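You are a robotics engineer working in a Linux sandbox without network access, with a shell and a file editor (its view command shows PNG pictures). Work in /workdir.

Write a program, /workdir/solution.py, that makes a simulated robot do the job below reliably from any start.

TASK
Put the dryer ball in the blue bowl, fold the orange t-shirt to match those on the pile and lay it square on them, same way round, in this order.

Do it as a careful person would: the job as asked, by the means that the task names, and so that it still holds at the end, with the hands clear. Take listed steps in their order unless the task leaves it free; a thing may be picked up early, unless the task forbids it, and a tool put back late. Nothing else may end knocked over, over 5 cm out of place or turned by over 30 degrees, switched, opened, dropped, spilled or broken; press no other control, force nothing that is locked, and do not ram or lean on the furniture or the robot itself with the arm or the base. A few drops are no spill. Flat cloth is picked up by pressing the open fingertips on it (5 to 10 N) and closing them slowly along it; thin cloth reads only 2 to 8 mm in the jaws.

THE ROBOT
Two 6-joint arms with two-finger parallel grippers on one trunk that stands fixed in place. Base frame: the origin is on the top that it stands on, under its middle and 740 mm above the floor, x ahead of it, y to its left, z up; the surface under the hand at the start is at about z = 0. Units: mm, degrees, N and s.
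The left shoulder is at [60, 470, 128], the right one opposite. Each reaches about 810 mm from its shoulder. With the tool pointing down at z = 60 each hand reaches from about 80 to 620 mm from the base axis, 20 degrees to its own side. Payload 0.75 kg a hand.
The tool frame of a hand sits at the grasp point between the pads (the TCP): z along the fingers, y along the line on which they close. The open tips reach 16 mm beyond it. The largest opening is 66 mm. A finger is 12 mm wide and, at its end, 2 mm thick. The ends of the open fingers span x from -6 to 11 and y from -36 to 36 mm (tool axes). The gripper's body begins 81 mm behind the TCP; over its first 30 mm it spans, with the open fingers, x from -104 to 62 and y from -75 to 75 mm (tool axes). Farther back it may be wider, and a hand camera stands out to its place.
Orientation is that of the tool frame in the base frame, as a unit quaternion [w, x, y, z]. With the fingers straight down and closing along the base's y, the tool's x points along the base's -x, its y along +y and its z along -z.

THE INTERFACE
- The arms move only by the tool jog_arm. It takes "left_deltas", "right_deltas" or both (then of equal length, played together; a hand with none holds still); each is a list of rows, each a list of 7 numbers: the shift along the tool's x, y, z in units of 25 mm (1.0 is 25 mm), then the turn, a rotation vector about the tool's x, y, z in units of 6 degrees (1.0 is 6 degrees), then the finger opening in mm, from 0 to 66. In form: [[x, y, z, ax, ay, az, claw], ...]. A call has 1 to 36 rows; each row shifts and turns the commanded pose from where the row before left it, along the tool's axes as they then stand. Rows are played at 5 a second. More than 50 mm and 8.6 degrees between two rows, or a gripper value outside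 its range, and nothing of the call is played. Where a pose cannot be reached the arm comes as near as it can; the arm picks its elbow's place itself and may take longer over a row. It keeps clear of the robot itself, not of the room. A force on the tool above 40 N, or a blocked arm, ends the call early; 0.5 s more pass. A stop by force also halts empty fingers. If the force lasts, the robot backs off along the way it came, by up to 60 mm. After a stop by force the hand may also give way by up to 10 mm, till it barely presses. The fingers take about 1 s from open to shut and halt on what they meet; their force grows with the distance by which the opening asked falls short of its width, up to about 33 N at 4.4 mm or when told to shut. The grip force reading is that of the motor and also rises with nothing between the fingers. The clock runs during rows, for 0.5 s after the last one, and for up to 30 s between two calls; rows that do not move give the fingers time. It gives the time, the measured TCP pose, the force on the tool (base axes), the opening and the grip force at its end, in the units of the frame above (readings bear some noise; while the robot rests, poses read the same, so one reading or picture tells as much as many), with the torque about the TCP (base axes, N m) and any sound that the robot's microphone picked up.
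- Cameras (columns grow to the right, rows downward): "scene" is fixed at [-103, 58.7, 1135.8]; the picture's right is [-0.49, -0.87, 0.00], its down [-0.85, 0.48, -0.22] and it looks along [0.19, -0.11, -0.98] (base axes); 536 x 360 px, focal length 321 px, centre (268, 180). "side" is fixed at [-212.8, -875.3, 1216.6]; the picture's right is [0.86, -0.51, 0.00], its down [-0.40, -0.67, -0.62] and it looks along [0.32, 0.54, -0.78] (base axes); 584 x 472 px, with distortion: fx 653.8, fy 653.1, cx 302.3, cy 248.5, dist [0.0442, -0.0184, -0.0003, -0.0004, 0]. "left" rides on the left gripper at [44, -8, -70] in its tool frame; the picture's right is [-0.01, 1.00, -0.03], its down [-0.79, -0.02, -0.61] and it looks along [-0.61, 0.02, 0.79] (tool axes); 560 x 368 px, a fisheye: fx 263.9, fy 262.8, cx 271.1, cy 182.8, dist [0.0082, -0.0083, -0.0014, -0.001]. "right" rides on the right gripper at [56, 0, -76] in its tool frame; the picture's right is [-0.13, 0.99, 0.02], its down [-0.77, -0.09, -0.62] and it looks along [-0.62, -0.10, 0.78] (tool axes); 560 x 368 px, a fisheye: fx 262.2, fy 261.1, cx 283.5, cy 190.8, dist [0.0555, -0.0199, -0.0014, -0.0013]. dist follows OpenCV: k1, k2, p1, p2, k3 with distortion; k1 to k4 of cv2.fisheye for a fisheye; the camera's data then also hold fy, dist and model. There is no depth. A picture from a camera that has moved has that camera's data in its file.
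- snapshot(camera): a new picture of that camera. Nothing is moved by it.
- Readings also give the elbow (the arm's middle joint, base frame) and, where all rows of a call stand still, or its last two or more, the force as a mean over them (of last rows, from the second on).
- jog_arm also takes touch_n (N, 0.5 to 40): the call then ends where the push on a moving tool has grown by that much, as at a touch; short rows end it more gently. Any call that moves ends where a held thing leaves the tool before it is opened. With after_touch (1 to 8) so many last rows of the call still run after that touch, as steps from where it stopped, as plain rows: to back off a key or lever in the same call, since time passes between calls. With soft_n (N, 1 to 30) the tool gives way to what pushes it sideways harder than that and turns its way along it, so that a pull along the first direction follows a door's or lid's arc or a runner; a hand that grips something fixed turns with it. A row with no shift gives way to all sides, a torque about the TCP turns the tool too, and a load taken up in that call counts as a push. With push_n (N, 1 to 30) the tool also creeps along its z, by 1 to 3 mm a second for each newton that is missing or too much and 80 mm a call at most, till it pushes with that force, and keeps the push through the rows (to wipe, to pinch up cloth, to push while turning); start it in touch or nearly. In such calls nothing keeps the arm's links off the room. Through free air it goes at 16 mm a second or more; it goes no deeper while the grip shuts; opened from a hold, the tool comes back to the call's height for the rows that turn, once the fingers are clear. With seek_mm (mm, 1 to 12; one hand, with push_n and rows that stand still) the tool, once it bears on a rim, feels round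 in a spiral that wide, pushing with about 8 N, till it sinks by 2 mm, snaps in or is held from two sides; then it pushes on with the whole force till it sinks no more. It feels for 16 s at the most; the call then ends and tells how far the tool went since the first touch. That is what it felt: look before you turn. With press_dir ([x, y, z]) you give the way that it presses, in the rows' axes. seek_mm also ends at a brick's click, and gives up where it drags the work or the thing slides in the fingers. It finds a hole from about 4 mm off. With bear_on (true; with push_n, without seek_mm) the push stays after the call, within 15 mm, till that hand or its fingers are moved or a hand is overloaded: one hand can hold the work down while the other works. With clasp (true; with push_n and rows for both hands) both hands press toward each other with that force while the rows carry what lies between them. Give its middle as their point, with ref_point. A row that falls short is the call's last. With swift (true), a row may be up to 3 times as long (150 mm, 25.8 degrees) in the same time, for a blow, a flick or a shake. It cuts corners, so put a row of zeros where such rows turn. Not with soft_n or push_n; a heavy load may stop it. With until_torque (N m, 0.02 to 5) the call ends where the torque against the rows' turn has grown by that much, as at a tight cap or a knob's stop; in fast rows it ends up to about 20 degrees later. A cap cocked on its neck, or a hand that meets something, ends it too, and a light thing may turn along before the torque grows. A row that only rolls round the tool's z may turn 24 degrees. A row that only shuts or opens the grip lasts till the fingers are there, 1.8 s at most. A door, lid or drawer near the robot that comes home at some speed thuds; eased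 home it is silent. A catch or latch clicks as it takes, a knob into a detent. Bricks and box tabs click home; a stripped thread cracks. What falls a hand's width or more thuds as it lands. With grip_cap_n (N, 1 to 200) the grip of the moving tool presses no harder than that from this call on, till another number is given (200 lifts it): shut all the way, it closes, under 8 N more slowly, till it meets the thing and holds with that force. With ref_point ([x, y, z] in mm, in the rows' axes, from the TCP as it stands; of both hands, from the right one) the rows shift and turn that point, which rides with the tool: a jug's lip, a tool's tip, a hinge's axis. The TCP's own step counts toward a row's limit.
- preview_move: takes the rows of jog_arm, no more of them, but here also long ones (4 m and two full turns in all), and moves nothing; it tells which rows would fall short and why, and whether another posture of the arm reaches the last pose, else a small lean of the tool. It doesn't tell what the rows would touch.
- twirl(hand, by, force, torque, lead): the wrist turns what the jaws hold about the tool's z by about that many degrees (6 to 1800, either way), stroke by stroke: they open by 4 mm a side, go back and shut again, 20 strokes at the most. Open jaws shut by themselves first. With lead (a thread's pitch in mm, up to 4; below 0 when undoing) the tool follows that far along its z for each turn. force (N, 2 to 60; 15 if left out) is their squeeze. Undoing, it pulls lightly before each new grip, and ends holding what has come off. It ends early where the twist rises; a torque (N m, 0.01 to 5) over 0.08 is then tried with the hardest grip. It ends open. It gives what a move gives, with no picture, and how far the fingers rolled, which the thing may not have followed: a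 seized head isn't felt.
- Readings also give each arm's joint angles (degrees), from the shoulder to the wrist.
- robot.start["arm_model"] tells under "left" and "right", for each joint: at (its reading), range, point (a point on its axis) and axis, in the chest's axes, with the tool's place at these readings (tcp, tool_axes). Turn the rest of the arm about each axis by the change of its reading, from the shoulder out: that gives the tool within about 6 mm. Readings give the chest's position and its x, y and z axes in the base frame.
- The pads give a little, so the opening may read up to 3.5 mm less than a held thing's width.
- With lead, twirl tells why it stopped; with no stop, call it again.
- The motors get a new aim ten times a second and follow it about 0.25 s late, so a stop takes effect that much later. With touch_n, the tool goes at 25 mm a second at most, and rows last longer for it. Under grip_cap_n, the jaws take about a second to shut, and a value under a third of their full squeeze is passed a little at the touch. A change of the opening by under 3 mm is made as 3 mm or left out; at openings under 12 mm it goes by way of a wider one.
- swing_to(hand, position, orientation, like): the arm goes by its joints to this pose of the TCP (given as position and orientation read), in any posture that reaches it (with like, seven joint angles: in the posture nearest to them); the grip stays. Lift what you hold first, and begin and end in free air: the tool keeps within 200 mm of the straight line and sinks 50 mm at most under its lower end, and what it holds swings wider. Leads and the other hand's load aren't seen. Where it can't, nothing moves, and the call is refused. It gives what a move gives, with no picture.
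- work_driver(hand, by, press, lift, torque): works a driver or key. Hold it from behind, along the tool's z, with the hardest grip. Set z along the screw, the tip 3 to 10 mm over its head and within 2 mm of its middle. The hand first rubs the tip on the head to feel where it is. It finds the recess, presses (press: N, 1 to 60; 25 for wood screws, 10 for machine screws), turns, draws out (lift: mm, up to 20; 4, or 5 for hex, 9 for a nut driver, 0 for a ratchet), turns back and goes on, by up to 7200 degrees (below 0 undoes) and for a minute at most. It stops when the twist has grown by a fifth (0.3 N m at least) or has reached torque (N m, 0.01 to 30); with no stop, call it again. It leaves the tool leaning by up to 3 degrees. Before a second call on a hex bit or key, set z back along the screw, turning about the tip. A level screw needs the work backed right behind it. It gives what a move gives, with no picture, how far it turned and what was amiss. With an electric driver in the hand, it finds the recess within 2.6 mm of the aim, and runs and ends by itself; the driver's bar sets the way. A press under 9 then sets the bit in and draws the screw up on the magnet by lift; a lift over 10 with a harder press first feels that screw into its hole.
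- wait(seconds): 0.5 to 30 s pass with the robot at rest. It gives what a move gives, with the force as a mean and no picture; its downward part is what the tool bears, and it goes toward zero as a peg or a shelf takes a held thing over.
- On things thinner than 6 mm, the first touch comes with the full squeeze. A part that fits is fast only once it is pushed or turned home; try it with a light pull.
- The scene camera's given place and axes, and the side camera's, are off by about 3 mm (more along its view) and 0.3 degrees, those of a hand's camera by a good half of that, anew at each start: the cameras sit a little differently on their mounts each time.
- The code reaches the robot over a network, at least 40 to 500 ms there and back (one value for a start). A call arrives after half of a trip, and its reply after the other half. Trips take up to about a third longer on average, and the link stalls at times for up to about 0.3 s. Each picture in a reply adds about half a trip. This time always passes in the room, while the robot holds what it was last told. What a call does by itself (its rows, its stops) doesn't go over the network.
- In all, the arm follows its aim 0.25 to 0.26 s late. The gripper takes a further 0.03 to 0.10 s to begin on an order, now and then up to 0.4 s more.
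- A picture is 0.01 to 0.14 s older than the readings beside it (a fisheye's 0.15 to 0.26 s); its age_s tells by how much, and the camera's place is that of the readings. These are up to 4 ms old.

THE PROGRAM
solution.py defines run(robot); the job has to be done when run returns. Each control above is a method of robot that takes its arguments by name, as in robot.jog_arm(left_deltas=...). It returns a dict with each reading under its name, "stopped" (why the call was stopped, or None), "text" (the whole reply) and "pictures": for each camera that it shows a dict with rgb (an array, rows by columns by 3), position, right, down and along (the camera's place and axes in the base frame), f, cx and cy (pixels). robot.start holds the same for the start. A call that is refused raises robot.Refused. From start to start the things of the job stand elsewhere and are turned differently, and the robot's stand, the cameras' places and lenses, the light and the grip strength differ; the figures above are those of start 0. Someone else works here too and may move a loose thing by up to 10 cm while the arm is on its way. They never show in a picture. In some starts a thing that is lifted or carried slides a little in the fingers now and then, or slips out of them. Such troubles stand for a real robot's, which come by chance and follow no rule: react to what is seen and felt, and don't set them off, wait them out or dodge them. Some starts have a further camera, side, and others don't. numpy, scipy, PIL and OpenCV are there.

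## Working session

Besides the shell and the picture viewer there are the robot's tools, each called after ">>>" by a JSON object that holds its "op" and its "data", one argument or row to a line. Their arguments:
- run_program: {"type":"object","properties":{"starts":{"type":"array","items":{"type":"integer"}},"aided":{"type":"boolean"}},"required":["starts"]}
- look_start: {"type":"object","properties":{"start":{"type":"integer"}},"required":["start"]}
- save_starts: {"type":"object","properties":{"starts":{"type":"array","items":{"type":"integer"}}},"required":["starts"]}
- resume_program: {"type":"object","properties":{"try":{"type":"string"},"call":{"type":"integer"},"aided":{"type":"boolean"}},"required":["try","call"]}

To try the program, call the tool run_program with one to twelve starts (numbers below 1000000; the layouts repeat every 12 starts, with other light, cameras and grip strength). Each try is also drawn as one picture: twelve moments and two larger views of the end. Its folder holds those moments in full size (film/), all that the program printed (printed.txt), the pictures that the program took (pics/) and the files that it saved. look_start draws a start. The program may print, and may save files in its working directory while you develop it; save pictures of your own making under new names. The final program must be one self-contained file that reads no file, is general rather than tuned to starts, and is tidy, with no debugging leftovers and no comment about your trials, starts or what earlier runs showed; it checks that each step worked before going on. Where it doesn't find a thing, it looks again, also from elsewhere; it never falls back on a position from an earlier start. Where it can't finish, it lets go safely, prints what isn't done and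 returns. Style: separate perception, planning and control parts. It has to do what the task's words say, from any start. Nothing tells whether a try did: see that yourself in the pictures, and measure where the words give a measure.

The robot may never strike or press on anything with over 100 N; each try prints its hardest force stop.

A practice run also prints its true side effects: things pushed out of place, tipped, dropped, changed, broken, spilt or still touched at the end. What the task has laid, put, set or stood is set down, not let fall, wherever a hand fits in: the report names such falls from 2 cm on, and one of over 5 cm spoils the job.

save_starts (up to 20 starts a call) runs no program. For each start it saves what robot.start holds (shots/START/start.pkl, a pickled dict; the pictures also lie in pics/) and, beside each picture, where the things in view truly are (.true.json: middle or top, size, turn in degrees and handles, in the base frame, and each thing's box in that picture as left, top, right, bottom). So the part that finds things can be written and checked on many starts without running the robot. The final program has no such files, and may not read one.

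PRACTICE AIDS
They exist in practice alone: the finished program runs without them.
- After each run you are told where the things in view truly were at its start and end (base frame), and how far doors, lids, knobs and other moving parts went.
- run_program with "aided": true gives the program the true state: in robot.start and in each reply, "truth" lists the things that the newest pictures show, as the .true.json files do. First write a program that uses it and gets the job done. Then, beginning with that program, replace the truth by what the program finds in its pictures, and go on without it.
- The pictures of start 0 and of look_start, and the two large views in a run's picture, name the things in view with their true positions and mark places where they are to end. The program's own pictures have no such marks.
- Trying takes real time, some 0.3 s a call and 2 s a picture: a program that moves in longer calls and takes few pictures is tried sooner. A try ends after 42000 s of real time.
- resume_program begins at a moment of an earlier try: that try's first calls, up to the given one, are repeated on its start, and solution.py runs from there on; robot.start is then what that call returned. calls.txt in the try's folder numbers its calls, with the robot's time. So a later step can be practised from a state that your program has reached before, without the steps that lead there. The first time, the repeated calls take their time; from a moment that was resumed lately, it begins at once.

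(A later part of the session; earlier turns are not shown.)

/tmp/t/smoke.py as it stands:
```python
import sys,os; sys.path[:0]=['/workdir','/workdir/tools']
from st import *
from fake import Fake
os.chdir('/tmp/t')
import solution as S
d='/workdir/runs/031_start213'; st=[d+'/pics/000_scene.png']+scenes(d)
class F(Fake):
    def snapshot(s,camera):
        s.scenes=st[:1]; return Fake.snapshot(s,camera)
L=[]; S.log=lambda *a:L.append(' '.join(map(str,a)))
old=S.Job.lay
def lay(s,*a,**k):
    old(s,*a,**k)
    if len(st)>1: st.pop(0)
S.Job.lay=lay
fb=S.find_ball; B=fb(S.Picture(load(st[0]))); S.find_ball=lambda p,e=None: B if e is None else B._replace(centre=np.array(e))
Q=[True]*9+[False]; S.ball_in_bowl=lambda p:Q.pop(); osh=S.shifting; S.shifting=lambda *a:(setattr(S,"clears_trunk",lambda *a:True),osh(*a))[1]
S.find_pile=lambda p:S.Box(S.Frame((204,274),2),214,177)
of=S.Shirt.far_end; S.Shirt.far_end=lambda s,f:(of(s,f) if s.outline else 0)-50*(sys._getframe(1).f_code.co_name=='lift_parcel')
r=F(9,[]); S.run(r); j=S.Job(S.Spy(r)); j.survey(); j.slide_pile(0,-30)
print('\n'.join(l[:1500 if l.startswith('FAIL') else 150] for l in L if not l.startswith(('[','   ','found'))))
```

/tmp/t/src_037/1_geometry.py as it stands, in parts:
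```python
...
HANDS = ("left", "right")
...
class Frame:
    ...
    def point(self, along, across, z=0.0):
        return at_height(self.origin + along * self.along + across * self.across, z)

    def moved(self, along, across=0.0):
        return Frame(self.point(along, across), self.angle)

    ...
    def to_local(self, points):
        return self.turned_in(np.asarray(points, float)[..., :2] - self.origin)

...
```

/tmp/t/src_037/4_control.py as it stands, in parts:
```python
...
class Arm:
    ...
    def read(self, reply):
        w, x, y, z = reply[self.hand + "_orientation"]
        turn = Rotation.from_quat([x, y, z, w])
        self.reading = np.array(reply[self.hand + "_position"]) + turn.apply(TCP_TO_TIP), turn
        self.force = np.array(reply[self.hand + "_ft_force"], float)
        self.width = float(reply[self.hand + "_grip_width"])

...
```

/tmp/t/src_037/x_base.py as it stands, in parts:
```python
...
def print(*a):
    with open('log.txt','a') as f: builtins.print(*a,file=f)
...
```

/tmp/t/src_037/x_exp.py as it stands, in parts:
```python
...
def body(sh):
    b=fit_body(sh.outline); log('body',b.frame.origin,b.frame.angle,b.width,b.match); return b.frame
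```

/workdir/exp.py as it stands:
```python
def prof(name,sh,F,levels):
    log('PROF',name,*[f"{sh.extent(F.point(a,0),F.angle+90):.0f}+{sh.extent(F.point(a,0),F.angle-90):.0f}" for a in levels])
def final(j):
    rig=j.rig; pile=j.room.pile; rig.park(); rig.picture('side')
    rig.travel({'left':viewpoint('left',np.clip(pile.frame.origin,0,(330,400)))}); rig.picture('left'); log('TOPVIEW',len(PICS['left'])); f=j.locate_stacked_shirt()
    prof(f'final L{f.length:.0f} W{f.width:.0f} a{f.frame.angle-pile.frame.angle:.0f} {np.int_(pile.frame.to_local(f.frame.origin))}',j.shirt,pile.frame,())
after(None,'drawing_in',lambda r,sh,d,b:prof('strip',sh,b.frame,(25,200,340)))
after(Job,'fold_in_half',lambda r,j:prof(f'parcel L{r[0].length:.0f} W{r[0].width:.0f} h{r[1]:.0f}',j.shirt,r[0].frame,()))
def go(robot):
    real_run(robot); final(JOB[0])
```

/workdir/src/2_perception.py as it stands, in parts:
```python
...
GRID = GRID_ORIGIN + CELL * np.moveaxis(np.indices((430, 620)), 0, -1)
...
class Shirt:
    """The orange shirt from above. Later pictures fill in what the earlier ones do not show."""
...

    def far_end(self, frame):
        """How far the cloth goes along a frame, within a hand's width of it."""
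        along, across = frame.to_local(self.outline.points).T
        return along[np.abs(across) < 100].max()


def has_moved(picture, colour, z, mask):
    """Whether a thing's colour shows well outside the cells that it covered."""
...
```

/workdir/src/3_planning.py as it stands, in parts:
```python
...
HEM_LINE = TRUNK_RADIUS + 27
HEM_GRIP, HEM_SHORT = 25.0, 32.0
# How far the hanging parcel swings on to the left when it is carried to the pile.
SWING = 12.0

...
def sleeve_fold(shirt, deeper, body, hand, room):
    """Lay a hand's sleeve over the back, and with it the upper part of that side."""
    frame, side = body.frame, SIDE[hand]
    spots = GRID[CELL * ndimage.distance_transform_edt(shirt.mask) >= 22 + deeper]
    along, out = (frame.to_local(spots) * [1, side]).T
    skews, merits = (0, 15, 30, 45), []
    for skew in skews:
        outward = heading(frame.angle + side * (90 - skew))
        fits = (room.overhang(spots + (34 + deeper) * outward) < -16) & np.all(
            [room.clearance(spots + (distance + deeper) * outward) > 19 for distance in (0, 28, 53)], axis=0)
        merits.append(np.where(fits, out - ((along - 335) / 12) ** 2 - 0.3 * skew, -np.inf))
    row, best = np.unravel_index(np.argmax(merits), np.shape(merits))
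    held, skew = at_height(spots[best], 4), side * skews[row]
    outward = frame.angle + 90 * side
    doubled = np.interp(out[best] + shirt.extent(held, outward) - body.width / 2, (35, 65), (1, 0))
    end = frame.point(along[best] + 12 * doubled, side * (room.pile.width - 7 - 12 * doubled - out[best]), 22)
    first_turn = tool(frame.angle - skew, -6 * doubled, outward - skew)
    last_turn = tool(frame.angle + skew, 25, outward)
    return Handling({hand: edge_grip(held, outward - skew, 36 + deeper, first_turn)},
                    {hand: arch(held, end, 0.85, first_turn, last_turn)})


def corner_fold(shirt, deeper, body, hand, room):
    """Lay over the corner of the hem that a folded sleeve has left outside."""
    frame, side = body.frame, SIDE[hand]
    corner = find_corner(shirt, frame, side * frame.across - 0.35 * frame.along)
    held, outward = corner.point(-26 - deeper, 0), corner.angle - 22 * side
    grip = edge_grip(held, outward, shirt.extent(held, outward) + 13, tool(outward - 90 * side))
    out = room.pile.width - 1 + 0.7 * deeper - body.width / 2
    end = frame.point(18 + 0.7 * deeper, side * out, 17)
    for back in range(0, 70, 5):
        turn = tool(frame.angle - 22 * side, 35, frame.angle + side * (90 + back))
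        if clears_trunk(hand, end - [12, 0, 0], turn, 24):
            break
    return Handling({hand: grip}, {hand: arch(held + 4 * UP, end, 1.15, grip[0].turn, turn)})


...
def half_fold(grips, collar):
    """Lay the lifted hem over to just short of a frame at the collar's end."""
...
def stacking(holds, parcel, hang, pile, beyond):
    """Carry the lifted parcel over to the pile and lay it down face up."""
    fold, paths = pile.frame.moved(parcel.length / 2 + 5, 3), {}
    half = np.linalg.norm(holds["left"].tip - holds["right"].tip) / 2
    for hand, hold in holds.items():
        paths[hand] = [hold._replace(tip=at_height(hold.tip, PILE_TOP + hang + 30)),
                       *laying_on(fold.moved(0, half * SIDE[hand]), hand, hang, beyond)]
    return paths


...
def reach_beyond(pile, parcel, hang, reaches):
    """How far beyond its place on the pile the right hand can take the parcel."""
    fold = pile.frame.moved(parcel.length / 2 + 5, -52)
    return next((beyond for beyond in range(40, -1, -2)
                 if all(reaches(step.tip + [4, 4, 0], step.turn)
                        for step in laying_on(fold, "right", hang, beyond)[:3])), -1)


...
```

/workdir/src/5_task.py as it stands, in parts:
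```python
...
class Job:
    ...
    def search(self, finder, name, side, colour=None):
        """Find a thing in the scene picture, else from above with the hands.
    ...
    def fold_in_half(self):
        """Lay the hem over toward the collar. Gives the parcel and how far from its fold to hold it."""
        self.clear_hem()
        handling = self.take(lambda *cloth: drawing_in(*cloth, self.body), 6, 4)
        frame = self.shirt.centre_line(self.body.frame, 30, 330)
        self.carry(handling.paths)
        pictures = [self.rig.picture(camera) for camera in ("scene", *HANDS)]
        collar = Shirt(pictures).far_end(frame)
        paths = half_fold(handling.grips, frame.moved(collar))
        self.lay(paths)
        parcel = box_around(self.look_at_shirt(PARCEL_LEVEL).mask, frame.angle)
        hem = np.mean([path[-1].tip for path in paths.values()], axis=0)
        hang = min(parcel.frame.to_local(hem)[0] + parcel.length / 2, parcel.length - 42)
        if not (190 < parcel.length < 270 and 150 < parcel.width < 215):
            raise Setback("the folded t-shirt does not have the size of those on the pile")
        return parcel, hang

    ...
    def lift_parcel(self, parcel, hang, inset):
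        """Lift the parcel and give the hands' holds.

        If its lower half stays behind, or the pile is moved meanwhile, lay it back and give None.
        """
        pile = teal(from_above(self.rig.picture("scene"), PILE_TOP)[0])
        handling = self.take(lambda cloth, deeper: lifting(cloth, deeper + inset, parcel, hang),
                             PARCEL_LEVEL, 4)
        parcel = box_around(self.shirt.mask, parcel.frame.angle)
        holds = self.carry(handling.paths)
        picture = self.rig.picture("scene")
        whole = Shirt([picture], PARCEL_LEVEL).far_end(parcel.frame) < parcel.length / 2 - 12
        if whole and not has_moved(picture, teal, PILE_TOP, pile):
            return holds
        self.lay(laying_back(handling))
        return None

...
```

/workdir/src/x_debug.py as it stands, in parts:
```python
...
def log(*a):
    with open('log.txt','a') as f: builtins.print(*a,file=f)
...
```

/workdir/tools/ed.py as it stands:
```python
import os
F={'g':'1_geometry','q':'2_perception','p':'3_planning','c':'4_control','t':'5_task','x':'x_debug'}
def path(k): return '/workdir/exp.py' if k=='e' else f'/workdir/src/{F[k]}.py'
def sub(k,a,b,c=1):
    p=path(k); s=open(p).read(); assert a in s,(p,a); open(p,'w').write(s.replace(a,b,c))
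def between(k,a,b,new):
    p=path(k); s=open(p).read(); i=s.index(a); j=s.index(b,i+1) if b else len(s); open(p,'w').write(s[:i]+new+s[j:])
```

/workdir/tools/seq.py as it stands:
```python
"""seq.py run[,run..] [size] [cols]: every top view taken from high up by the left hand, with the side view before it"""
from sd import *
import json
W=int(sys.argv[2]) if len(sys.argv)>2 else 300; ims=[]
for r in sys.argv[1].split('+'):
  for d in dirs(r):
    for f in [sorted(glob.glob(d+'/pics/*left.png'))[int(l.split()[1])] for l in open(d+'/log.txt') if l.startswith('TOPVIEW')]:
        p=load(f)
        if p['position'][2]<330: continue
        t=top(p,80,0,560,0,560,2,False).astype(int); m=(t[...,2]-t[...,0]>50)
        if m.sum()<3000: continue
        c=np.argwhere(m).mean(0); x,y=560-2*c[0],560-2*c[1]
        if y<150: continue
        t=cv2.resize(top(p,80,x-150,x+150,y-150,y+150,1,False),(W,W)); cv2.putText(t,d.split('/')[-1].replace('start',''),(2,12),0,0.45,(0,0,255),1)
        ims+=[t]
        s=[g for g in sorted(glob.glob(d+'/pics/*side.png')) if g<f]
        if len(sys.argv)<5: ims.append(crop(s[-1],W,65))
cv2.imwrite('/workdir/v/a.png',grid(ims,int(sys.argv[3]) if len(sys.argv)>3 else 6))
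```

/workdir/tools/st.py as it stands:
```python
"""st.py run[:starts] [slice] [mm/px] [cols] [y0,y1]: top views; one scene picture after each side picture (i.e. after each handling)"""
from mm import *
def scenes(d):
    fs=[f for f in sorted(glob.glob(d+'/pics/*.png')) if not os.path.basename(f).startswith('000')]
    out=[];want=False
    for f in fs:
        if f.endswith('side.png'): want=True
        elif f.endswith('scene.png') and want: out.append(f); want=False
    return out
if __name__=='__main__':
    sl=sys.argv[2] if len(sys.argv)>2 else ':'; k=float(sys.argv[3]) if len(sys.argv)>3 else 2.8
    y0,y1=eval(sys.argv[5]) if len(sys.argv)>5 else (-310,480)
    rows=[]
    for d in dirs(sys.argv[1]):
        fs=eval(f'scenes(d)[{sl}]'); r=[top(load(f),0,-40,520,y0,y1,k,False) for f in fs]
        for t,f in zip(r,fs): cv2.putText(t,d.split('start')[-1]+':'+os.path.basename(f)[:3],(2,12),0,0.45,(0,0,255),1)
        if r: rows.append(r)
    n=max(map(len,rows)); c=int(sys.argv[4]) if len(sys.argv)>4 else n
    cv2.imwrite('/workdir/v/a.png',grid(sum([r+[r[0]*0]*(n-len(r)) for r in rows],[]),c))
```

```bash
cd /workdir/tools; cat > /tmp/t/e2.py <<'E'
import sys; sys.path.insert(0,'/workdir/tools')
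from ed import *
sub('q','''    def far_end(self, frame):
        """How far the cloth goes along a frame, within a hand's width of it."""
        along, across = frame.to_local(self.outline.points).T
        return along[np.abs(across) < 100].max()
''','''    def far_end(self, frame):
        """Where the middle of the cloth's far end lies in a frame that runs along the cloth."""
        along, across = frame.to_local(self.outline.points).T
        end = along[np.abs(across) < 100].max()
        sides = across[along > end - 65]
        return end, np.clip((sides.min() + sides.max()) / 2, -10, 10)
''')
sub('t','''        collar = Shirt(pictures).far_end(frame)
        paths = half_fold(handling.grips, frame.moved(collar))
''','''        paths = half_fold(handling.grips, frame.moved(*Shirt(pictures).far_end(frame)))
''')
sub('t','far_end(parcel.frame) <','far_end(parcel.frame)[0] <')
sub('t','hang = min(parcel.frame.to_local(hem)[0] + parcel.length / 2, parcel.length - 42)','hang = min(parcel.frame.to_local(hem)[0] + parcel.length / 2 + 3, parcel.length - 42)')
sub('p','HEM_GRIP, HEM_SHORT = 25.0, 32.0','HEM_GRIP, HEM_SHORT = 25.0, 48.0')
sub('p','SWING = 12.0','SWING = 20.0')
sub('p','out = room.pile.width - 1 + 0.7 * deeper - body.width / 2','out = room.pile.width - 6 + 3 * side + 0.7 * deeper - body.width / 2')
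sub('p','''    end = frame.point(along[best] + 12 * doubled, side * (room.pile.width - 7 - 12 * doubled - out[best]), 22)
''','''    ahead = 12 * doubled + (8 * (1 - doubled) if hand == HANDS[1] else 0)
    end = frame.point(along[best] + ahead, side * (room.pile.width - 2 - 12 * doubled - out[best]), 22)
''')
sub('p','pile.frame.moved(parcel.length / 2 + 5, 3)','pile.frame.moved(parcel.length / 2 + 6, 4)')
sub('p','pile.frame.moved(parcel.length / 2 + 5, -52)','pile.frame.moved(parcel.length / 2 + 6, -52)')
E
python /tmp/t/e2.py; cd ..; ./mk; python /tmp/t/pl.py | grep -c FAIL; cd tools; python /tmp/t/smoke.py | grep -c FAIL
python - <<'E'
import re,glob,numpy as np
for d in sorted(glob.glob('/workdir/runs/036_start*')):
    L=open(d+'/log.txt').read(); t=[l for l in L.split('\n') if l.startswith('   truth')][-1]
    n=np.array(eval(re.search(r'neck (\[.*?\])',t)[1]))[:2]; b=np.array(eval(t.split('box')[1]),float); b=b[np.argsort(b[:,0])]
    e=b[3]-b[2]; w=np.linalg.norm(e); e/=w; a=np.array([e[1],-e[0]]); a*=np.sign(a[0])
    print(d[-3:],re.findall(r'PROF final (L\d+ W\d+)',L)[-1],'neck',int((b[3]-n)@a),'corners',np.int_((b[3]-b[:2])@a),'w',int(w),int(abs((b[0]-b[1])@e)))
E
```

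```text
unused ['START']
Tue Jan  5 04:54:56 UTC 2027
0
2
240 L221 W189 neck 203 corners [187 209] w 161 152
241 L215 W195 neck 197 corners [195 187] w 186 169
242 L229 W179 neck 207 corners [197 195] w 163 166
243 L225 W199 neck 205 corners [187 205] w 166 173
244 L216 W171 neck 197 corners [200 192] w 149 154
245 L219 W180 neck 197 corners [202 195] w 146 157
246 L224 W194 neck 201 corners [192 203] w 163 156
247 L223 W188 neck 207 corners [192 208] w 165 165
248 L226 W194 neck 207 corners [202 187] w 166 162
249 L216 W181 neck 198 corners [199 200] w 160 146
250 L216 W175 neck 201 corners [197 192] w 174 159
251 L228 W180 neck 213 corners [202 222] w 163 144
```

```bash
cd /workdir/tools; python /tmp/t/smoke.py | grep -A12 FAIL | cut -c1-200 | tail -30; cat /tmp/t/smoke.py
```

```text
FAIL TypeError("unsupported operand type(s) for -: 'tuple' and 'int'")
NOTE bowl [0. 0.]
body None
body Body(frame=F([412.3 -47.2],179.0), width=np.float64(315.2799987991841), match=np.float64(0.8783400476428355))
body Body(frame=F([412.3 -47.2],179.0), width=np.float64(315.2799987991841), match=np.float64(0.8783400476428355))
body Body(frame=F([ 63.1 -16.4],3.0), width=np.float64(309.78304153629244), match=np.float64(0.9071443794768025))
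body Body(frame=F([ 63.1 -16.4],3.0), width=np.float64(309.78304153629244), match=np.float64(0.9071443794768025))
PROF strip 71+71 84+78 82+79
NOTE drag [12.   0.8] 8.0
PROF strip 71+71 84+78 82+79
PROF strip 71+71 84+78 82+77
FAIL Traceback (most recent call last):
  File "/workdir/solution.py", line 1807, in run
    try: go(Spy(robot))
         ~~^^^^^^^^^^^^
  File "/workdir/solution.py", line 1818, in go
    real_run(robot); final(JOB[0])
    ~~~~~~~~^^^^^^^
  File "/workdir/solution.py", line 1728, in run
    while steps and job.attempt(*steps[0]):
                    ~~~~~~~~~~~^^^^^^^^^^^
  File "/workdir/solution.py", line 1357, in attempt
    self.persist(step, tries)
    ~~~~~~~~~~~~^^^^^^^^^^^^^
import sys,os; sys.path[:0]=['/workdir','/workdir/tools']
from st import *
from fake import Fake
os.chdir('/tmp/t')
import solution as S
d='/workdir/runs/031_start213'; st=[d+'/pics/000_scene.png']+scenes(d)
class F(Fake):
    def snapshot(s,camera):
        s.scenes=st[:1]; return Fake.snapshot(s,camera)
L=[]; S.log=lambda *a:L.append(' '.join(map(str,a)))
old=S.Job.lay
def lay(s,*a,**k):
    old(s,*a,**k)
    if len(st)>1: st.pop(0)
S.Job.lay=lay
fb=S.find_ball; B=fb(S.Picture(load(st[0]))); S.find_ball=lambda p,e=None: B if e is None else B._replace(centre=np.array(e))
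Q=[True]*9+[False]; S.ball_in_bowl=lambda p:Q.pop(); osh=S.shifting; S.shifting=lambda *a:(setattr(S,"clears_trunk",lambda *a:True),osh(*a))[1]
S.find_pile=lambda p:S.Box(S.Frame((204,274),2),214,177)
of=S.Shirt.far_end; S.Shirt.far_end=lambda s,f:(of(s,f) if s.outline else 0)-50*(sys._getframe(1).f_code.co_name=='lift_parcel')
r=F(9,[]); S.run(r); j=S.Job(S.Spy(r)); j.survey(); j.slide_pile(0,-30)
print('\n'.join(l[:1500 if l.startswith('FAIL') else 150] for l in L if not l.startswith(('[','   ','found'))))
```

```bash
cd /workdir/tools; cat > /tmp/t/e3.py <<'E'
import sys; sys.path.insert(0,'/workdir/tools')
from ed import *
sub('q','''        along, across = frame.to_local(self.outline.points).T
        end = along[np.abs(across) < 100].max()
        sides = across[along > end - 65]
        return end, np.clip((sides.min() + sides.max()) / 2, -10, 10)
''','''        along, across = frame.to_local(GRID[self.mask]).T
        end = along[np.abs(across) < 100].max(initial=0)
        sides = across[along > end - 65]
        return end, np.clip((sides.min(initial=0) + sides.max(initial=0)) / 2, -10, 10)
''')
E
python /tmp/t/e3.py; sed -i 's/S.Shirt.far_end=lambda.*/S.Shirt.far_end=lambda s,f:np.subtract(of(s,f),(50*(sys._getframe(1).f_code.co_name=="lift_parcel"),0))/' /tmp/t/smoke.py; cd ..; ./mk; cd tools; python /tmp/t/smoke.py | grep -c FAIL
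```

```text
unused ['START']
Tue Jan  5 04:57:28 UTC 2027
0
```

>>> {"op": "run_program", "data": {
  "starts": [276,277,278,279,280,281,282,283,284,285,286,287]
}}

```text
start 276: the program ran to its end; ended at 10 s after 8 calls; force stops 0; side effects: none; picture: runs/039_start276/film.png
truly, at the start (base frame, mm): dryer ball middle [100.0, 258.0, 27.0], turned 71.0 degrees; blue bowl top [272.0, -494.0, 3.0], turned 97.0 degrees; orange t-shirt middle [270.0, -110.0, 20.0], its own corners (two of the hem, then the upper outer ends) [[311.0, -108.0, 2.0], [319.0, -85.0, 1.0], [238.0, -19.0, 1.0], [392.0, -172.0, 1.0]], the middle of its top edge [281.0, -158.0, 1.0], 28% lying open; enamel bowl middle [272.0, -494.0, 19.0], turned 97.0 degrees; folded t-shirt middle [336.0, 383.0, 51.0], turned 91.0 degrees; folded t-shirt middle [328.0, 375.0, 30.0], turned 92.0 degrees; folded t-shirt middle [334.0, 384.0, 10.0], turned 89.0 degrees
truly, at the end (base frame, mm): dryer ball middle [100.0, 258.0, 27.0], turned 71.0 degrees; blue bowl top [272.0, -494.0, 3.0], turned 97.0 degrees; orange t-shirt middle [270.0, -110.0, 20.0], its own corners (two of the hem, then the upper outer ends) [[311.0, -108.0, 2.0], [319.0, -85.0, 1.0], [238.0, -19.0, 1.0], [392.0, -172.0, 1.0]], the middle of its top edge [281.0, -158.0, 1.0], 28% lying open; enamel bowl middle [272.0, -494.0, 19.0], turned 97.0 degrees; folded t-shirt middle [336.0, 383.0, 51.0], turned 91.0 degrees; folded t-shirt middle [328.0, 375.0, 30.0], turned 92.0 degrees; folded t-shirt middle [334.0, 384.0, 10.0], turned 89.0 degrees
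Not done: finding the things on the table (a move was cut short (out of reach)).
Not done: putting the dryer ball in the blue bowl.
Not done: folding the t-shirt and laying it on the pile.
Not done: squaring the t-shirt up on the pile.
FAIL AttributeError("'NoneType' object has no attribute 'pile'")

start 277: the program ran to its end; ended at 380 s after 220 calls; force stops 0; side effects: none; picture: runs/039_start277/film.png
truly, at the start (base frame, mm): dryer ball middle [56.0, 201.0, 26.0], turned -123.0 degrees; blue bowl top [237.0, -402.0, 3.0], turned 83.0 degrees; orange t-shirt middle [157.0, -86.0, 20.0], its own corners (two of the hem, then the upper outer ends) [[199.0, -91.0, 2.0], [209.0, -69.0, 0.0], [139.0, 9.0, 0.0], [269.0, -166.0, 1.0]], the middle of its top edge [161.0, -135.0, 0.0], 28% lying open; enamel bowl middle [237.0, -402.0, 20.0], turned 83.0 degrees; folded t-shirt middle [291.0, 293.0, 51.0], turned 96.0 degrees; folded t-shirt middle [285.0, 283.0, 30.0], turned 97.0 degrees; folded t-shirt middle [289.0, 289.0, 9.0], turned 95.0 degrees
truly, at the end (base frame, mm): dryer ball middle [242.0, -404.0, 30.0], turned -131.0 degrees; blue bowl top [238.0, -402.0, 3.0], turned 81.0 degrees; orange t-shirt middle [304.0, 295.0, 76.0], its own corners (two of the hem, then the upper outer ends) [[244.0, 264.0, 77.0], [230.0, 295.0, 70.0], [328.0, 265.0, 86.0], [278.0, 321.0, 74.0]], the middle of its top edge [187.0, 286.0, 63.0], 26% lying open; enamel bowl middle [238.0, -402.0, 20.0], turned 81.0 degrees; folded t-shirt middle [296.0, 289.0, 51.0], turned 96.0 degrees; folded t-shirt middle [289.0, 279.0, 30.0], turned 98.0 degrees; folded t-shirt middle [294.0, 283.0, 9.0], turned 95.0 degrees; side brush middle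 [284.0, 767.0, 39.0], turned 84.0 degrees; side brush middle [125.0, 784.0, 39.0], turned 84.0 degrees

start 278: the program ran to its end; ended at 489 s after 265 calls; force stops 0; side effects: none; picture: runs/039_start278/film.png
truly, at the start (base frame, mm): dryer ball middle [105.0, 292.0, 21.0], turned 118.0 degrees; blue bowl top [294.0, -416.0, -2.0], turned 52.0 degrees; orange t-shirt middle [205.0, -49.0, 15.0], its own corners (two of the hem, then the upper outer ends) [[239.0, -72.0, -4.0], [259.0, -58.0, -4.0], [233.0, 44.0, -5.0], [267.0, -171.0, -4.0]], the middle of its top edge [185.0, -94.0, -5.0], 29% lying open; enamel bowl middle [294.0, -416.0, 13.0], turned 52.0 degrees; folded t-shirt middle [301.0, 358.0, 46.0], turned 93.0 degrees; folded t-shirt middle [293.0, 351.0, 25.0], turned 95.0 degrees; folded t-shirt middle [300.0, 360.0, 4.0], turned 92.0 degrees
truly, at the end (base frame, mm): dryer ball middle [293.0, -408.0, 25.0], turned 43.0 degrees; blue bowl top [294.0, -415.0, -2.0], turned 53.0 degrees; orange t-shirt middle [311.0, 373.0, 70.0], its own corners (two of the hem, then the upper outer ends) [[242.0, 351.0, 65.0], [230.0, 371.0, 73.0], [308.0, 319.0, 71.0], [260.0, 414.0, 65.0]], the middle of its top edge [206.0, 368.0, 58.0], 26% lying open; folded t-shirt middle [293.0, 373.0, 46.0], turned 99.0 degrees; enamel bowl middle [294.0, -415.0, 13.0], turned 53.0 degrees; folded t-shirt middle [287.0, 362.0, 25.0], turned 100.0 degrees; folded t-shirt middle [292.0, 368.0, 4.0], turned 98.0 degrees; side brush middle [196.0, 818.0, 36.0], turned 92.0 degrees

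start 279: the program ran to its end; ended at 427 s after 225 calls; force stops 0; side effects: none; picture: runs/039_start279/film.png
truly, at the start (base frame, mm): dryer ball middle [18.0, 328.0, 21.0], turned -58.0 degrees; blue bowl top [158.0, -292.0, 0.0], turned 103.0 degrees; orange t-shirt middle [242.0, -37.0, 17.0], its own corners (two of the hem, then the upper outer ends) [[281.0, -51.0, -1.0], [296.0, -32.0, -2.0], [244.0, 59.0, -3.0], [334.0, -139.0, -2.0]], the middle of its top edge [235.0, -86.0, -3.0], 29% lying open; folded t-shirt middle [233.0, 254.0, 48.0], turned 107.0 degrees; folded t-shirt middle [229.0, 243.0, 27.0], turned 108.0 degrees; folded t-shirt middle [232.0, 250.0, 6.0], turned 105.0 degrees; enamel bowl middle [158.0, -292.0, 17.0], turned 103.0 degrees
truly, at the end (base frame, mm): dryer ball middle [156.0, -291.0, 25.0], turned -59.0 degrees; blue bowl top [158.0, -292.0, 0.0], turned 103.0 degrees; orange t-shirt middle [243.0, 256.0, 72.0], its own corners (two of the hem, then the upper outer ends) [[175.0, 232.0, 68.0], [172.0, 240.0, 70.0], [209.0, 226.0, 75.0], [194.0, 253.0, 78.0]], the middle of its top edge [150.0, 233.0, 60.0], 27% lying open; folded t-shirt middle [233.0, 250.0, 48.0], turned 104.0 degrees; folded t-shirt middle [229.0, 238.0, 27.0], turned 106.0 degrees; folded t-shirt middle [232.0, 245.0, 6.0], turned 103.0 degrees; enamel bowl middle [158.0, -292.0, 17.0], turned 103.0 degrees; side brush middle [139.0, 863.0, 34.0], turned 95.0 degrees

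start 280: the program ran to its end; ended at 439 s after 232 calls; force stops 0; side effects: none; picture: runs/039_start280/film.png
truly, at the start (base frame, mm): dryer ball middle [73.0, 311.0, 24.0], turned 72.0 degrees; blue bowl top [357.0, -252.0, 4.0], turned 75.0 degrees; orange t-shirt middle [249.0, 45.0, 21.0], its own corners (two of the hem, then the upper outer ends) [[280.0, 17.0, 2.0], [301.0, 28.0, 1.0], [290.0, 132.0, 1.0], [293.0, -85.0, 2.0]], the middle of its top edge [224.0, 3.0, 1.0], 28% lying open; folded t-shirt middle [284.0, 332.0, 52.0], turned 89.0 degrees; folded t-shirt middle [276.0, 326.0, 31.0], turned 90.0 degrees; folded t-shirt middle [283.0, 334.0, 10.0], turned 88.0 degrees; enamel bowl middle [357.0, -252.0, 20.0], turned 75.0 degrees
truly, at the end (base frame, mm): dryer ball middle [353.0, -251.0, 28.0], turned 80.0 degrees; blue bowl top [357.0, -252.0, 4.0], turned 75.0 degrees; orange t-shirt middle [290.0, 334.0, 76.0], its own corners (two of the hem, then the upper outer ends) [[205.0, 327.0, 70.0], [220.0, 352.0, 73.0], [310.0, 301.0, 83.0], [265.0, 278.0, 80.0]], the middle of its top edge [175.0, 336.0, 64.0], 26% lying open; folded t-shirt middle [288.0, 331.0, 52.0], turned 90.0 degrees; folded t-shirt middle [280.0, 324.0, 31.0], turned 91.0 degrees; folded t-shirt middle [286.0, 331.0, 10.0], turned 88.0 degrees; enamel bowl middle [357.0, -252.0, 20.0], turned 75.0 degrees; side brush middle [253.0, 913.0, 38.0], turned 88.0 degrees

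start 281: the program ran to its end; ended at 382 s after 231 calls; force stops 0; side effects: none; picture: runs/039_start281/film.png
truly, at the start (base frame, mm): dryer ball middle [72.0, 268.0, 24.0], turned 17.0 degrees; blue bowl top [266.0, -323.0, 2.0], turned 69.0 degrees; orange t-shirt middle [296.0, -90.0, 18.0], its own corners (two of the hem, then the upper outer ends) [[328.0, -117.0, 0.0], [349.0, -104.0, -1.0], [333.0, -1.0, -1.0], [346.0, -218.0, -1.0]], the middle of its top edge [272.0, -133.0, -1.0], 29% lying open; enamel bowl middle [266.0, -323.0, 17.0], turned 69.0 degrees; folded t-shirt middle [307.0, 313.0, 50.0], turned 84.0 degrees; folded t-shirt middle [301.0, 312.0, 28.0], turned 85.0 degrees; folded t-shirt middle [308.0, 320.0, 8.0], turned 82.0 degrees
truly, at the end (base frame, mm): dryer ball middle [265.0, -324.0, 27.0], turned -30.0 degrees; blue bowl top [266.0, -323.0, 2.0], turned 69.0 degrees; orange t-shirt middle [319.0, 299.0, 73.0], its own corners (two of the hem, then the upper outer ends) [[243.0, 293.0, 70.0], [246.0, 315.0, 75.0], [297.0, 304.0, 75.0], [271.0, 349.0, 73.0]], the middle of its top edge [218.0, 324.0, 62.0], 27% lying open; folded t-shirt middle [297.0, 307.0, 50.0], turned 88.0 degrees; folded t-shirt middle [299.0, 303.0, 28.0], turned 88.0 degrees; enamel bowl middle [266.0, -323.0, 17.0], turned 69.0 degrees; folded t-shirt middle [305.0, 309.0, 8.0], turned 85.0 degrees; side brush middle [228.0, 834.0, 35.0], turned 89.0 degrees

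start 282: the program ran to its end; ended at 499 s after 247 calls; force stops 0; side effects: none; picture: runs/039_start282/film.png
truly, at the start (base frame, mm): dryer ball middle [23.0, 187.0, 17.0], turned -88.0 degrees; blue bowl top [364.0, -310.0, -6.0], turned 94.0 degrees; orange t-shirt middle [180.0, -134.0, 11.0], its own corners (two of the hem, then the upper outer ends) [[211.0, -162.0, -7.0], [232.0, -150.0, -8.0], [219.0, -46.0, -9.0], [226.0, -264.0, -8.0]], the middle of its top edge [155.0, -177.0, -8.0], 28% lying open; enamel bowl middle [364.0, -310.0, 11.0], turned 94.0 degrees; folded t-shirt middle [313.0, 358.0, 42.0], turned 102.0 degrees; folded t-shirt middle [307.0, 350.0, 21.0], turned 103.0 degrees; folded t-shirt middle [311.0, 355.0, 0.0], turned 100.0 degrees
truly, at the end (base frame, mm): dryer ball middle [365.0, -307.0, 21.0], turned -124.0 degrees; blue bowl top [364.0, -310.0, -6.0], turned 94.0 degrees; orange t-shirt middle [338.0, 351.0, 66.0], its own corners (two of the hem, then the upper outer ends) [[269.0, 330.0, 59.0], [261.0, 345.0, 62.0], [335.0, 309.0, 68.0], [295.0, 326.0, 75.0]], the middle of its top edge [229.0, 331.0, 54.0], 26% lying open; folded t-shirt middle [306.0, 353.0, 42.0], turned 105.0 degrees; folded t-shirt middle [315.0, 345.0, 21.0], turned 103.0 degrees; folded t-shirt middle [320.0, 348.0, 0.0], turned 101.0 degrees; enamel bowl middle [364.0, -310.0, 11.0], turned 94.0 degrees; side brush middle [273.0, 803.0, 33.0], turned 87.0 degrees; side brush middle [114.0, 812.0, 33.0], turned 87.0 degrees

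start 283: the program ran to its end; ended at 426 s after 241 calls; force stops 0; side effects: none; picture: runs/039_start283/film.png
truly, at the start (base frame, mm): dryer ball middle [33.0, 269.0, 16.0], turned -140.0 degrees; blue bowl top [150.0, -222.0, -6.0], turned 103.0 degrees; orange t-shirt middle [242.0, 55.0, 11.0], its own corners (two of the hem, then the upper outer ends) [[281.0, 40.0, -7.0], [297.0, 59.0, -8.0], [248.0, 151.0, -9.0], [330.0, -50.0, -8.0]], the middle of its top edge [233.0, 7.0, -8.0], 29% lying open; enamel bowl middle [150.0, -222.0, 9.0], turned 103.0 degrees; folded t-shirt middle [318.0, 385.0, 42.0], turned 100.0 degrees; folded t-shirt middle [312.0, 374.0, 21.0], turned 101.0 degrees; folded t-shirt middle [316.0, 382.0, 0.0], turned 98.0 degrees
truly, at the end (base frame, mm): dryer ball middle [142.0, -220.0, 20.0], turned -136.0 degrees; blue bowl top [150.0, -222.0, -6.0], turned 103.0 degrees; orange t-shirt middle [319.0, 387.0, 65.0], its own corners (two of the hem, then the upper outer ends) [[245.0, 369.0, 59.0], [242.0, 391.0, 62.0], [316.0, 340.0, 67.0], [254.0, 402.0, 67.0]], the middle of its top edge [208.0, 350.0, 54.0], 27% lying open; folded t-shirt middle [315.0, 380.0, 42.0], turned 101.0 degrees; folded t-shirt middle [310.0, 371.0, 21.0], turned 103.0 degrees; folded t-shirt middle [314.0, 373.0, 0.0], turned 101.0 degrees; enamel bowl middle [150.0, -222.0, 9.0], turned 103.0 degrees

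start 284: the program ran to its end; ended at 483 s after 250 calls; force stops 0; side effects: none; picture: runs/039_start284/film.png
truly, at the start (base frame, mm): dryer ball middle [11.0, 204.0, 25.0], turned -77.0 degrees; blue bowl top [224.0, -253.0, 3.0], turned 101.0 degrees; orange t-shirt middle [243.0, 22.0, 20.0], its own corners (two of the hem, then the upper outer ends) [[284.0, 13.0, 1.0], [297.0, 34.0, 0.0], [236.0, 118.0, 0.0], [346.0, -69.0, 1.0]], the middle of its top edge [242.0, -27.0, 0.0], 29% lying open; enamel bowl middle [224.0, -253.0, 19.0], turned 101.0 degrees; folded t-shirt middle [305.0, 393.0, 51.0], turned 89.0 degrees; folded t-shirt middle [297.0, 386.0, 30.0], turned 90.0 degrees; folded t-shirt middle [305.0, 394.0, 9.0], turned 88.0 degrees
truly, at the end (base frame, mm): dryer ball middle [212.0, -246.0, 29.0], turned -78.0 degrees; blue bowl top [221.0, -251.0, 3.0], turned 104.0 degrees; orange t-shirt middle [313.0, 385.0, 76.0], its own corners (two of the hem, then the upper outer ends) [[241.0, 354.0, 68.0], [239.0, 388.0, 65.0], [295.0, 387.0, 84.0], [275.0, 442.0, 71.0]], the middle of its top edge [194.0, 379.0, 63.0], 27% lying open; folded t-shirt middle [299.0, 380.0, 51.0], turned 90.0 degrees; folded t-shirt middle [291.0, 373.0, 30.0], turned 91.0 degrees; folded t-shirt middle [297.0, 378.0, 9.0], turned 89.0 degrees; enamel bowl middle [221.0, -251.0, 19.0], turned 104.0 degrees; side brush middle [245.0, 907.0, 40.0], turned 88.0 degrees

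start 285: the program ran to its end; ended at 353 s after 193 calls; force stops 0; side effects: none; picture: runs/039_start285/film.png
truly, at the start (base frame, mm): dryer ball middle [-4.0, 279.0, 23.0], turned 82.0 degrees; blue bowl top [240.0, -349.0, 2.0], turned 61.0 degrees; orange t-shirt middle [230.0, 13.0, 19.0], its own corners (two of the hem, then the upper outer ends) [[270.0, 0.0, 1.0], [285.0, 20.0, -1.0], [231.0, 109.0, -1.0], [325.0, -86.0, 0.0]], the middle of its top edge [225.0, -36.0, -1.0], 29% lying open; enamel bowl middle [240.0, -349.0, 18.0], turned 61.0 degrees; folded t-shirt middle [204.0, 274.0, 50.0], turned 92.0 degrees; folded t-shirt middle [196.0, 268.0, 29.0], turned 93.0 degrees; folded t-shirt middle [204.0, 277.0, 8.0], turned 90.0 degrees
truly, at the end (base frame, mm): dryer ball middle [242.0, -349.0, 27.0], turned 59.0 degrees; blue bowl top [240.0, -349.0, 2.0], turned 61.0 degrees; orange t-shirt middle [220.0, 280.0, 74.0], its own corners (two of the hem, then the upper outer ends) [[137.0, 257.0, 68.0], [157.0, 283.0, 69.0], [180.0, 296.0, 90.0], [178.0, 331.0, 70.0]], the middle of its top edge [105.0, 258.0, 62.0], 26% lying open; enamel bowl middle [240.0, -349.0, 18.0], turned 61.0 degrees; folded t-shirt middle [200.0, 274.0, 50.0], turned 94.0 degrees; folded t-shirt middle [196.0, 268.0, 29.0], turned 93.0 degrees; folded t-shirt middle [204.0, 277.0, 8.0], turned 90.0 degrees; side brush middle [192.0, 840.0, 39.0], turned 91.0 degrees

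start 286: the program ran to its end; ended at 324 s after 205 calls; force stops 0; side effects: none; picture: runs/039_start286/film.png
truly, at the start (base frame, mm): dryer ball middle [-5.0, 331.0, 19.0], turned 40.0 degrees; blue bowl top [257.0, -308.0, -2.0], turned 53.0 degrees; orange t-shirt middle [179.0, -21.0, 15.0], its own corners (two of the hem, then the upper outer ends) [[221.0, -27.0, -3.0], [232.0, -6.0, -4.0], [165.0, 74.0, -5.0], [289.0, -104.0, -4.0]], the middle of its top edge [182.0, -70.0, -4.0], 29% lying open; enamel bowl middle [257.0, -308.0, 15.0], turned 53.0 degrees; folded t-shirt middle [281.0, 317.0, 46.0], turned 80.0 degrees; folded t-shirt middle [275.0, 320.0, 25.0], turned 81.0 degrees; folded t-shirt middle [282.0, 324.0, 4.0], turned 79.0 degrees
truly, at the end (base frame, mm): dryer ball middle [253.0, -312.0, 23.0], turned 81.0 degrees; blue bowl top [254.0, -311.0, -2.0], turned 56.0 degrees; orange t-shirt middle [285.0, 324.0, 72.0], its own corners (two of the hem, then the upper outer ends) [[211.0, 324.0, 71.0], [216.0, 335.0, 67.0], [261.0, 312.0, 82.0], [253.0, 355.0, 66.0]], the middle of its top edge [168.0, 338.0, 57.0], 27% lying open; folded t-shirt middle [281.0, 317.0, 46.0], turned 80.0 degrees; folded t-shirt middle [275.0, 320.0, 25.0], turned 81.0 degrees; folded t-shirt middle [282.0, 324.0, 4.0], turned 79.0 degrees; enamel bowl middle [254.0, -311.0, 15.0], turned 56.0 degrees; side brush middle [211.0, 829.0, 36.0], turned 90.0 degrees

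start 287: the program ran to its end; ended at 400 s after 234 calls; force stops 0; side effects: none; picture: runs/039_start287/film.png
truly, at the start (base frame, mm): dryer ball middle [52.0, 163.0, 23.0], turned 119.0 degrees; blue bowl top [221.0, -325.0, 0.0], turned 64.0 degrees; orange t-shirt middle [160.0, -83.0, 17.0], its own corners (two of the hem, then the upper outer ends) [[192.0, -110.0, -1.0], [213.0, -98.0, -3.0], [197.0, 6.0, -3.0], [210.0, -211.0, -2.0]], the middle of its top edge [136.0, -127.0, -3.0], 29% lying open; enamel bowl middle [221.0, -325.0, 17.0], turned 64.0 degrees; folded t-shirt middle [272.0, 296.0, 48.0], turned 105.0 degrees; folded t-shirt middle [267.0, 287.0, 27.0], turned 106.0 degrees; folded t-shirt middle [271.0, 292.0, 6.0], turned 104.0 degrees
truly, at the end (base frame, mm): dryer ball middle [213.0, -317.0, 27.0], turned 131.0 degrees; blue bowl top [219.0, -321.0, 0.0], turned 67.0 degrees; orange t-shirt middle [281.0, 294.0, 73.0], its own corners (two of the hem, then the upper outer ends) [[211.0, 261.0, 71.0], [207.0, 285.0, 72.0], [292.0, 243.0, 72.0], [234.0, 351.0, 67.0]], the middle of its top edge [180.0, 269.0, 60.0], 25% lying open; folded t-shirt middle [271.0, 292.0, 48.0], turned 105.0 degrees; folded t-shirt middle [267.0, 283.0, 27.0], turned 106.0 degrees; enamel bowl middle [219.0, -321.0, 17.0], turned 67.0 degrees; folded t-shirt middle [271.0, 286.0, 6.0], turned 104.0 degrees; side brush middle [192.0, 838.0, 34.0], turned 91.0 degrees
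```

```bash
cd /workdir; cat runs/039_start276/log.txt | cut -c1-420 | head -40; cat runs/039_start276/calls.txt | cut -c1-200; tools/pr 039; tools/ev 039
```

```text
[1 4s/3] search/park l[571 482 236] e[231 -18 38] F[-1 0 -1] w65.9 L2 | r[ 342 -500 199] e[2 0 1] F[2 0 1] w65.9 L1
   !! ['stopped in row 14 (left hand): the arm was blocked; the commanded pose is now the measured one']
SETBACK a move was cut short (stopped in row 14 (left hand): the arm was blocked; the commanded pose is now the measured one) ['park', 'travel', 'move', '_play']
[2 5s/3] free_hands/park l[571 482 236] e[231 -18 38] F[-1 0 -1] w65.9 L2
   !! ['left hand out of reach, approached as far as the arm can: row 1 (row 1: joint 3, 5 at its end (1 is at the shoulder); short by 1.0 mm and 4.0 degrees)']
SETBACK a move was cut short (out of reach) ['park', 'travel', 'move', '_play']
[3 6s/4] free_hands/park l[571 482 236] e[231 -18 38] F[-1 0 -2] w65.9 L2
   !! ['left hand out of reach, approached as far as the arm can: row 1 (row 1: joint 3, 5 at its end (1 is at the shoulder); short by 1.0 mm and 4.0 degrees)']
SETBACK a move was cut short (out of reach) ['park', 'travel', 'move', '_play']
[4 7s/5] free_hands/park l[571 482 236] e[231 -18 38] F[-1 0 -1] w65.9 L2
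   !! ['left hand out of reach, approached as far as the arm can: row 1 (row 1: joint 3, 5 at its end (1 is at the shoulder); short by 1.0 mm and 4.0 degrees)']
SETBACK a move was cut short (out of reach) ['park', 'travel', 'move', '_play']
NOTE free_hands ~~~~~~~~~^^^^^^^^^^^^^^^   File "solution.py", line 1253, in _play     raise (Slip if "left the tool" in reason else Setback)(f"a move was cut short ({reason})") <run_path>.Setback: a move was cut short (stopped in row 14 (left hand): the arm was blocked; the commanded pose is now the measured one) 
[5 8s/5] search/park l[571 482 236] e[231 -18 38] F[-1 0 -2] w65.9 L2
   !! ['left hand out of reach, approached as far as the arm can: row 1 (row 1: joint 3, 5 at its end (1 is at the shoulder); short by 1.0 mm and 4.0 degrees)']
SETBACK a move was cut short (out of reach) ['park', 'travel', 'move', '_play']
[6 8s/6] free_hands/park l[571 482 236] e[231 -18 38] F[-1 0 -1] w65.9 L2
   !! ['left hand out of reach, approached as far as the arm can: row 1 (row 1: joint 3, 5 at its end (1 is at the shoulder); short by 1.0 mm and 4.0 degrees)']
SETBACK a move was cut short (out of reach) ['park', 'travel', 'move', '_play']
[7 9s/7] free_hands/park l[571 482 236] e[231 -18 38] F[-1 -1 -1] w65.9 L2
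   !! ['left hand out of reach, approached as far as the arm can: row 1 (row 1: joint 3, 5 at its end (1 is at the shoulder); short by 1.0 mm and 4.0 degrees)']
SETBACK a move was cut short (out of reach) ['park', 'travel', 'move', '_play']
[8 10s/7] free_hands/park l[571 482 236] e[231 -18 38] F[-1 0 -1] w65.9 L2
   !! ['left hand out of reach, approached as far as the arm can: row 1 (row 1: joint 3, 5 at its end (1 is at the shoulder); short by 1.0 mm and 4.0 degrees)']
SETBACK a move was cut short (out of reach) ['park', 'travel', 'move', '_play']
NOTE free_hands ^^^^^   File "solution.py", line 1227, in move     self._play(rows, options)     ~~~~~~~~~~^^^^^^^^^^^^^^^   File "solution.py", line 1253, in _play     raise (Slip if "left the tool" in reason else Setback)(f"a move was cut short ({reason})") <run_path>.Setback: a move was cut short (out of reach) 
FAIL Traceback (most recent call last):
  File "solution.py", line 1807, in run
    try: go(Spy(robot))
         ~~^^^^^^^^^^^^
  File "solution.py", line 1818, in go
    real_run(robot); final(JOB[0])
                     ~~~~~^^^^^^^^
  File "solution.py", line 1812, in final
    rig=j.rig; pile=j.room.pile; rig.park(); rig.picture('side')
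                    ^^^^^^^^^^^
AttributeError: 'NoneType' object has no attribute 'pile'

1 3.9 s jog_arm
2 4.8 s jog_arm
3 5.7 s jog_arm
4 6.6 s jog_arm
5 7.5 s jog_arm
6 8.3 s jog_arm
7 9.2 s jog_arm
8 10.1 s jog_arm
276
277 strip 69+82 82+87 74+95 strip 69+80 82+87 74+95 parcel L239 W170 h175 final L231 W182 a6 [-5 7]
278 strip 72+83 86+77 87+78 strip 75+80 87+78 84+81 strip 75+80 85+78 84+81 parcel L234 W170 h169 final L239 W199 a0 [ 4 -1]
279 strip 72+80 85+85 93+88 strip 72+80 85+85 93+88 parcel L232 W183 h168 final L228 W187 a1 [0 1]
280 strip 82+81 87+86 82+87 strip 82+81 87+86 82+87 parcel L236 W180 h172 final L227 W183 a3 [-10 3]
281 strip 73+76 84+81 82+89 strip 71+76 82+81 82+89 parcel L236 W171 h171 final L229 W190 a-3 [ 1 -4]
282 strip 59+74 82+77 86+83 strip 59+72 82+77 86+83 parcel L235 W169 h170 final L236 W183 a3 [ 2 -3]
283 strip 75+84 89+78 95+84 strip 73+84 89+80 95+84 parcel L240 W184 h177 final L238 W191 a4 [-8 6]
284 strip 79+80 87+80 84+81 strip 79+80 87+80 84+81 parcel L239 W169 h176 final L239 W185 a3 [-2 2]
285 strip 75+82 86+81 90+85 strip 75+82 86+81 90+85 parcel L234 W174 h170 final L228 W179 a4 [5 7]
286 strip 77+74 89+76 91+86 strip 77+74 89+76 91+84 parcel L235 W178 h173 final L232 W190 a5 [-9 7]
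287 strip 79+74 82+77 84+83 strip 79+74 82+77 84+83 parcel L232 W167 h170 final L231 W180 a2 [-5 0]
276 SETBACK a move was cut short (stopped in row 14 (left hand): the arm was blocked; the comm;SETBACK a move was cut short (out of reach) ['park', 'travel', 'move', '_play'];SETBACK a move was cut short (out of reach) ['park', 'travel', 'move', '_play'];SETBACK a move was cut short (out of reach) ['park', 'travel', 'move', '_play'];NOTE free_hands ~~~~~~~~~^^^^^^^^^^^^^^^ File "solution.py", line 1253, in _play rai;SETBACK a move was cut short (out of reach) ['park', 'travel', 'move', '_play'];SETBACK a move was cut short (out of reach) ['park', 'travel', 'move', '_play'];SETBACK a move was cut short (out of reach) ['park', 'travel', 'move', '_play'];SETBACK a move was cut short (out of reach) ['park', 'travel', 'move', '_play'];NOTE free_hands ^^^^^ File "solution.py", line 1227, in move self._play(rows, option;FAIL Traceback (most recent call last):;
277 NOTE bowl [9 0];shift -0;shift -57;shift -57;shift -3;
278 NOTE bowl [-3 0];NOTE drag [12 -0] 8;shift 11;shift -83;shift -83;shift 4;
279 NOTE bowl [ 2 -3];shift 0;shift -41;shift -41;shift -4;
280 NOTE bowl [-3 -0];shift 0;shift -47;shift -47;shift -1;
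281 NOTE bowl [ 1 -5];shift -0;shift -39;shift -39;shift -7;
282 NOTE bowl [2 0];shift 8;shift -106;shift -106;shift -3;
283 NOTE bowl [-9 8];shift 0;NOTE drag [ 1 -23] 14;shift -111;shift -111;shift -3;
284 NOTE bowl [-13 2];shift 7;shift -89;shift -89;shift -5;
285 NOTE bowl [-3 -3];shift 0;shift 0;
286 NOTE bowl [ 1 -5];shift -0;shift 4;
287 NOTE bowl [-9 6];shift -0;NOTE drag [ 0 -22] 14;shift -75;shift -75;shift -1;
```

```bash
cd /workdir/tools; rm -f ../v/a.png; python seq.py 039 300 6 1
```

```text
(no output)
```

View /workdir/v/a.png

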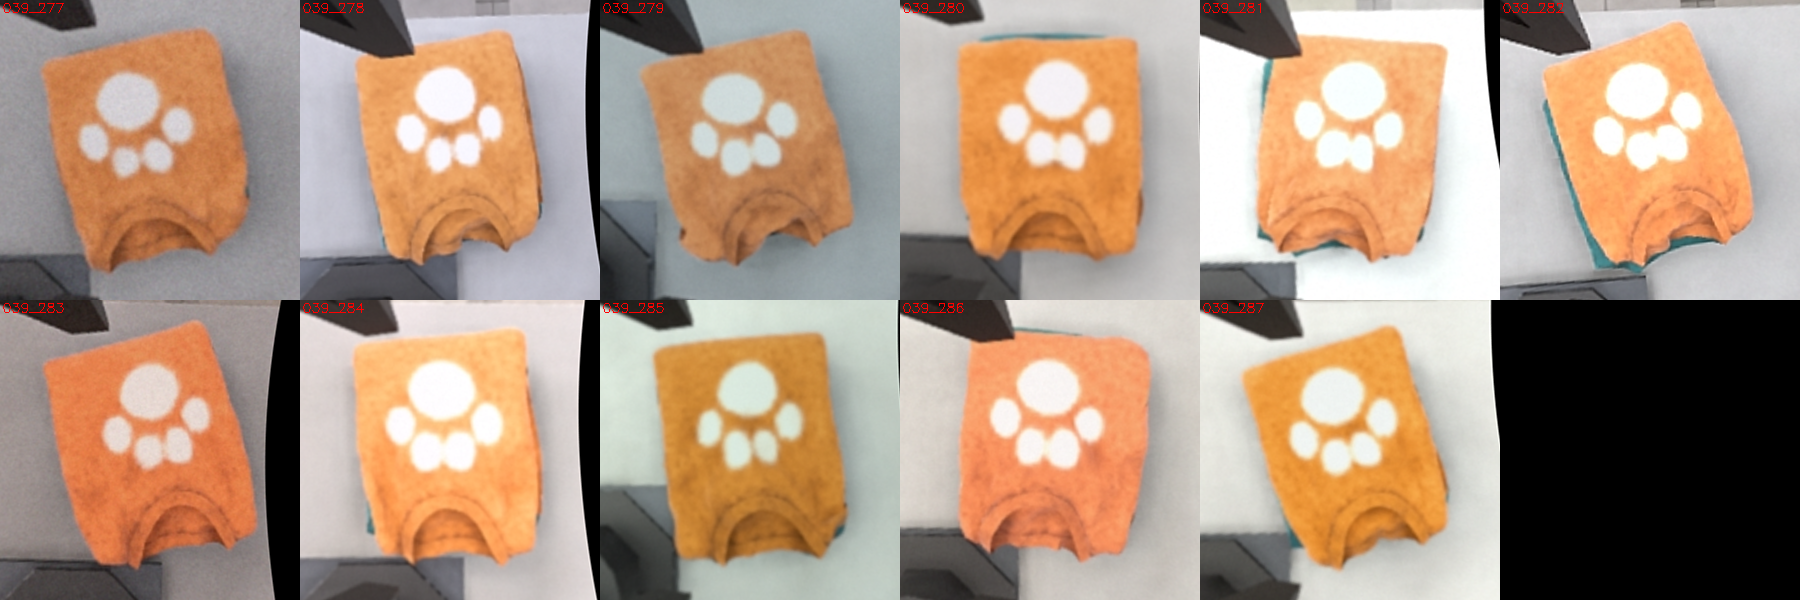

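>>> {"op": "save_starts", "data": {
  "starts": [276]
}}

```text
shots/276: start.pkl, pics/000_scene.true.json, pics/000_right.true.json, pics/000_left.true.json, pics/000_side.true.json
```

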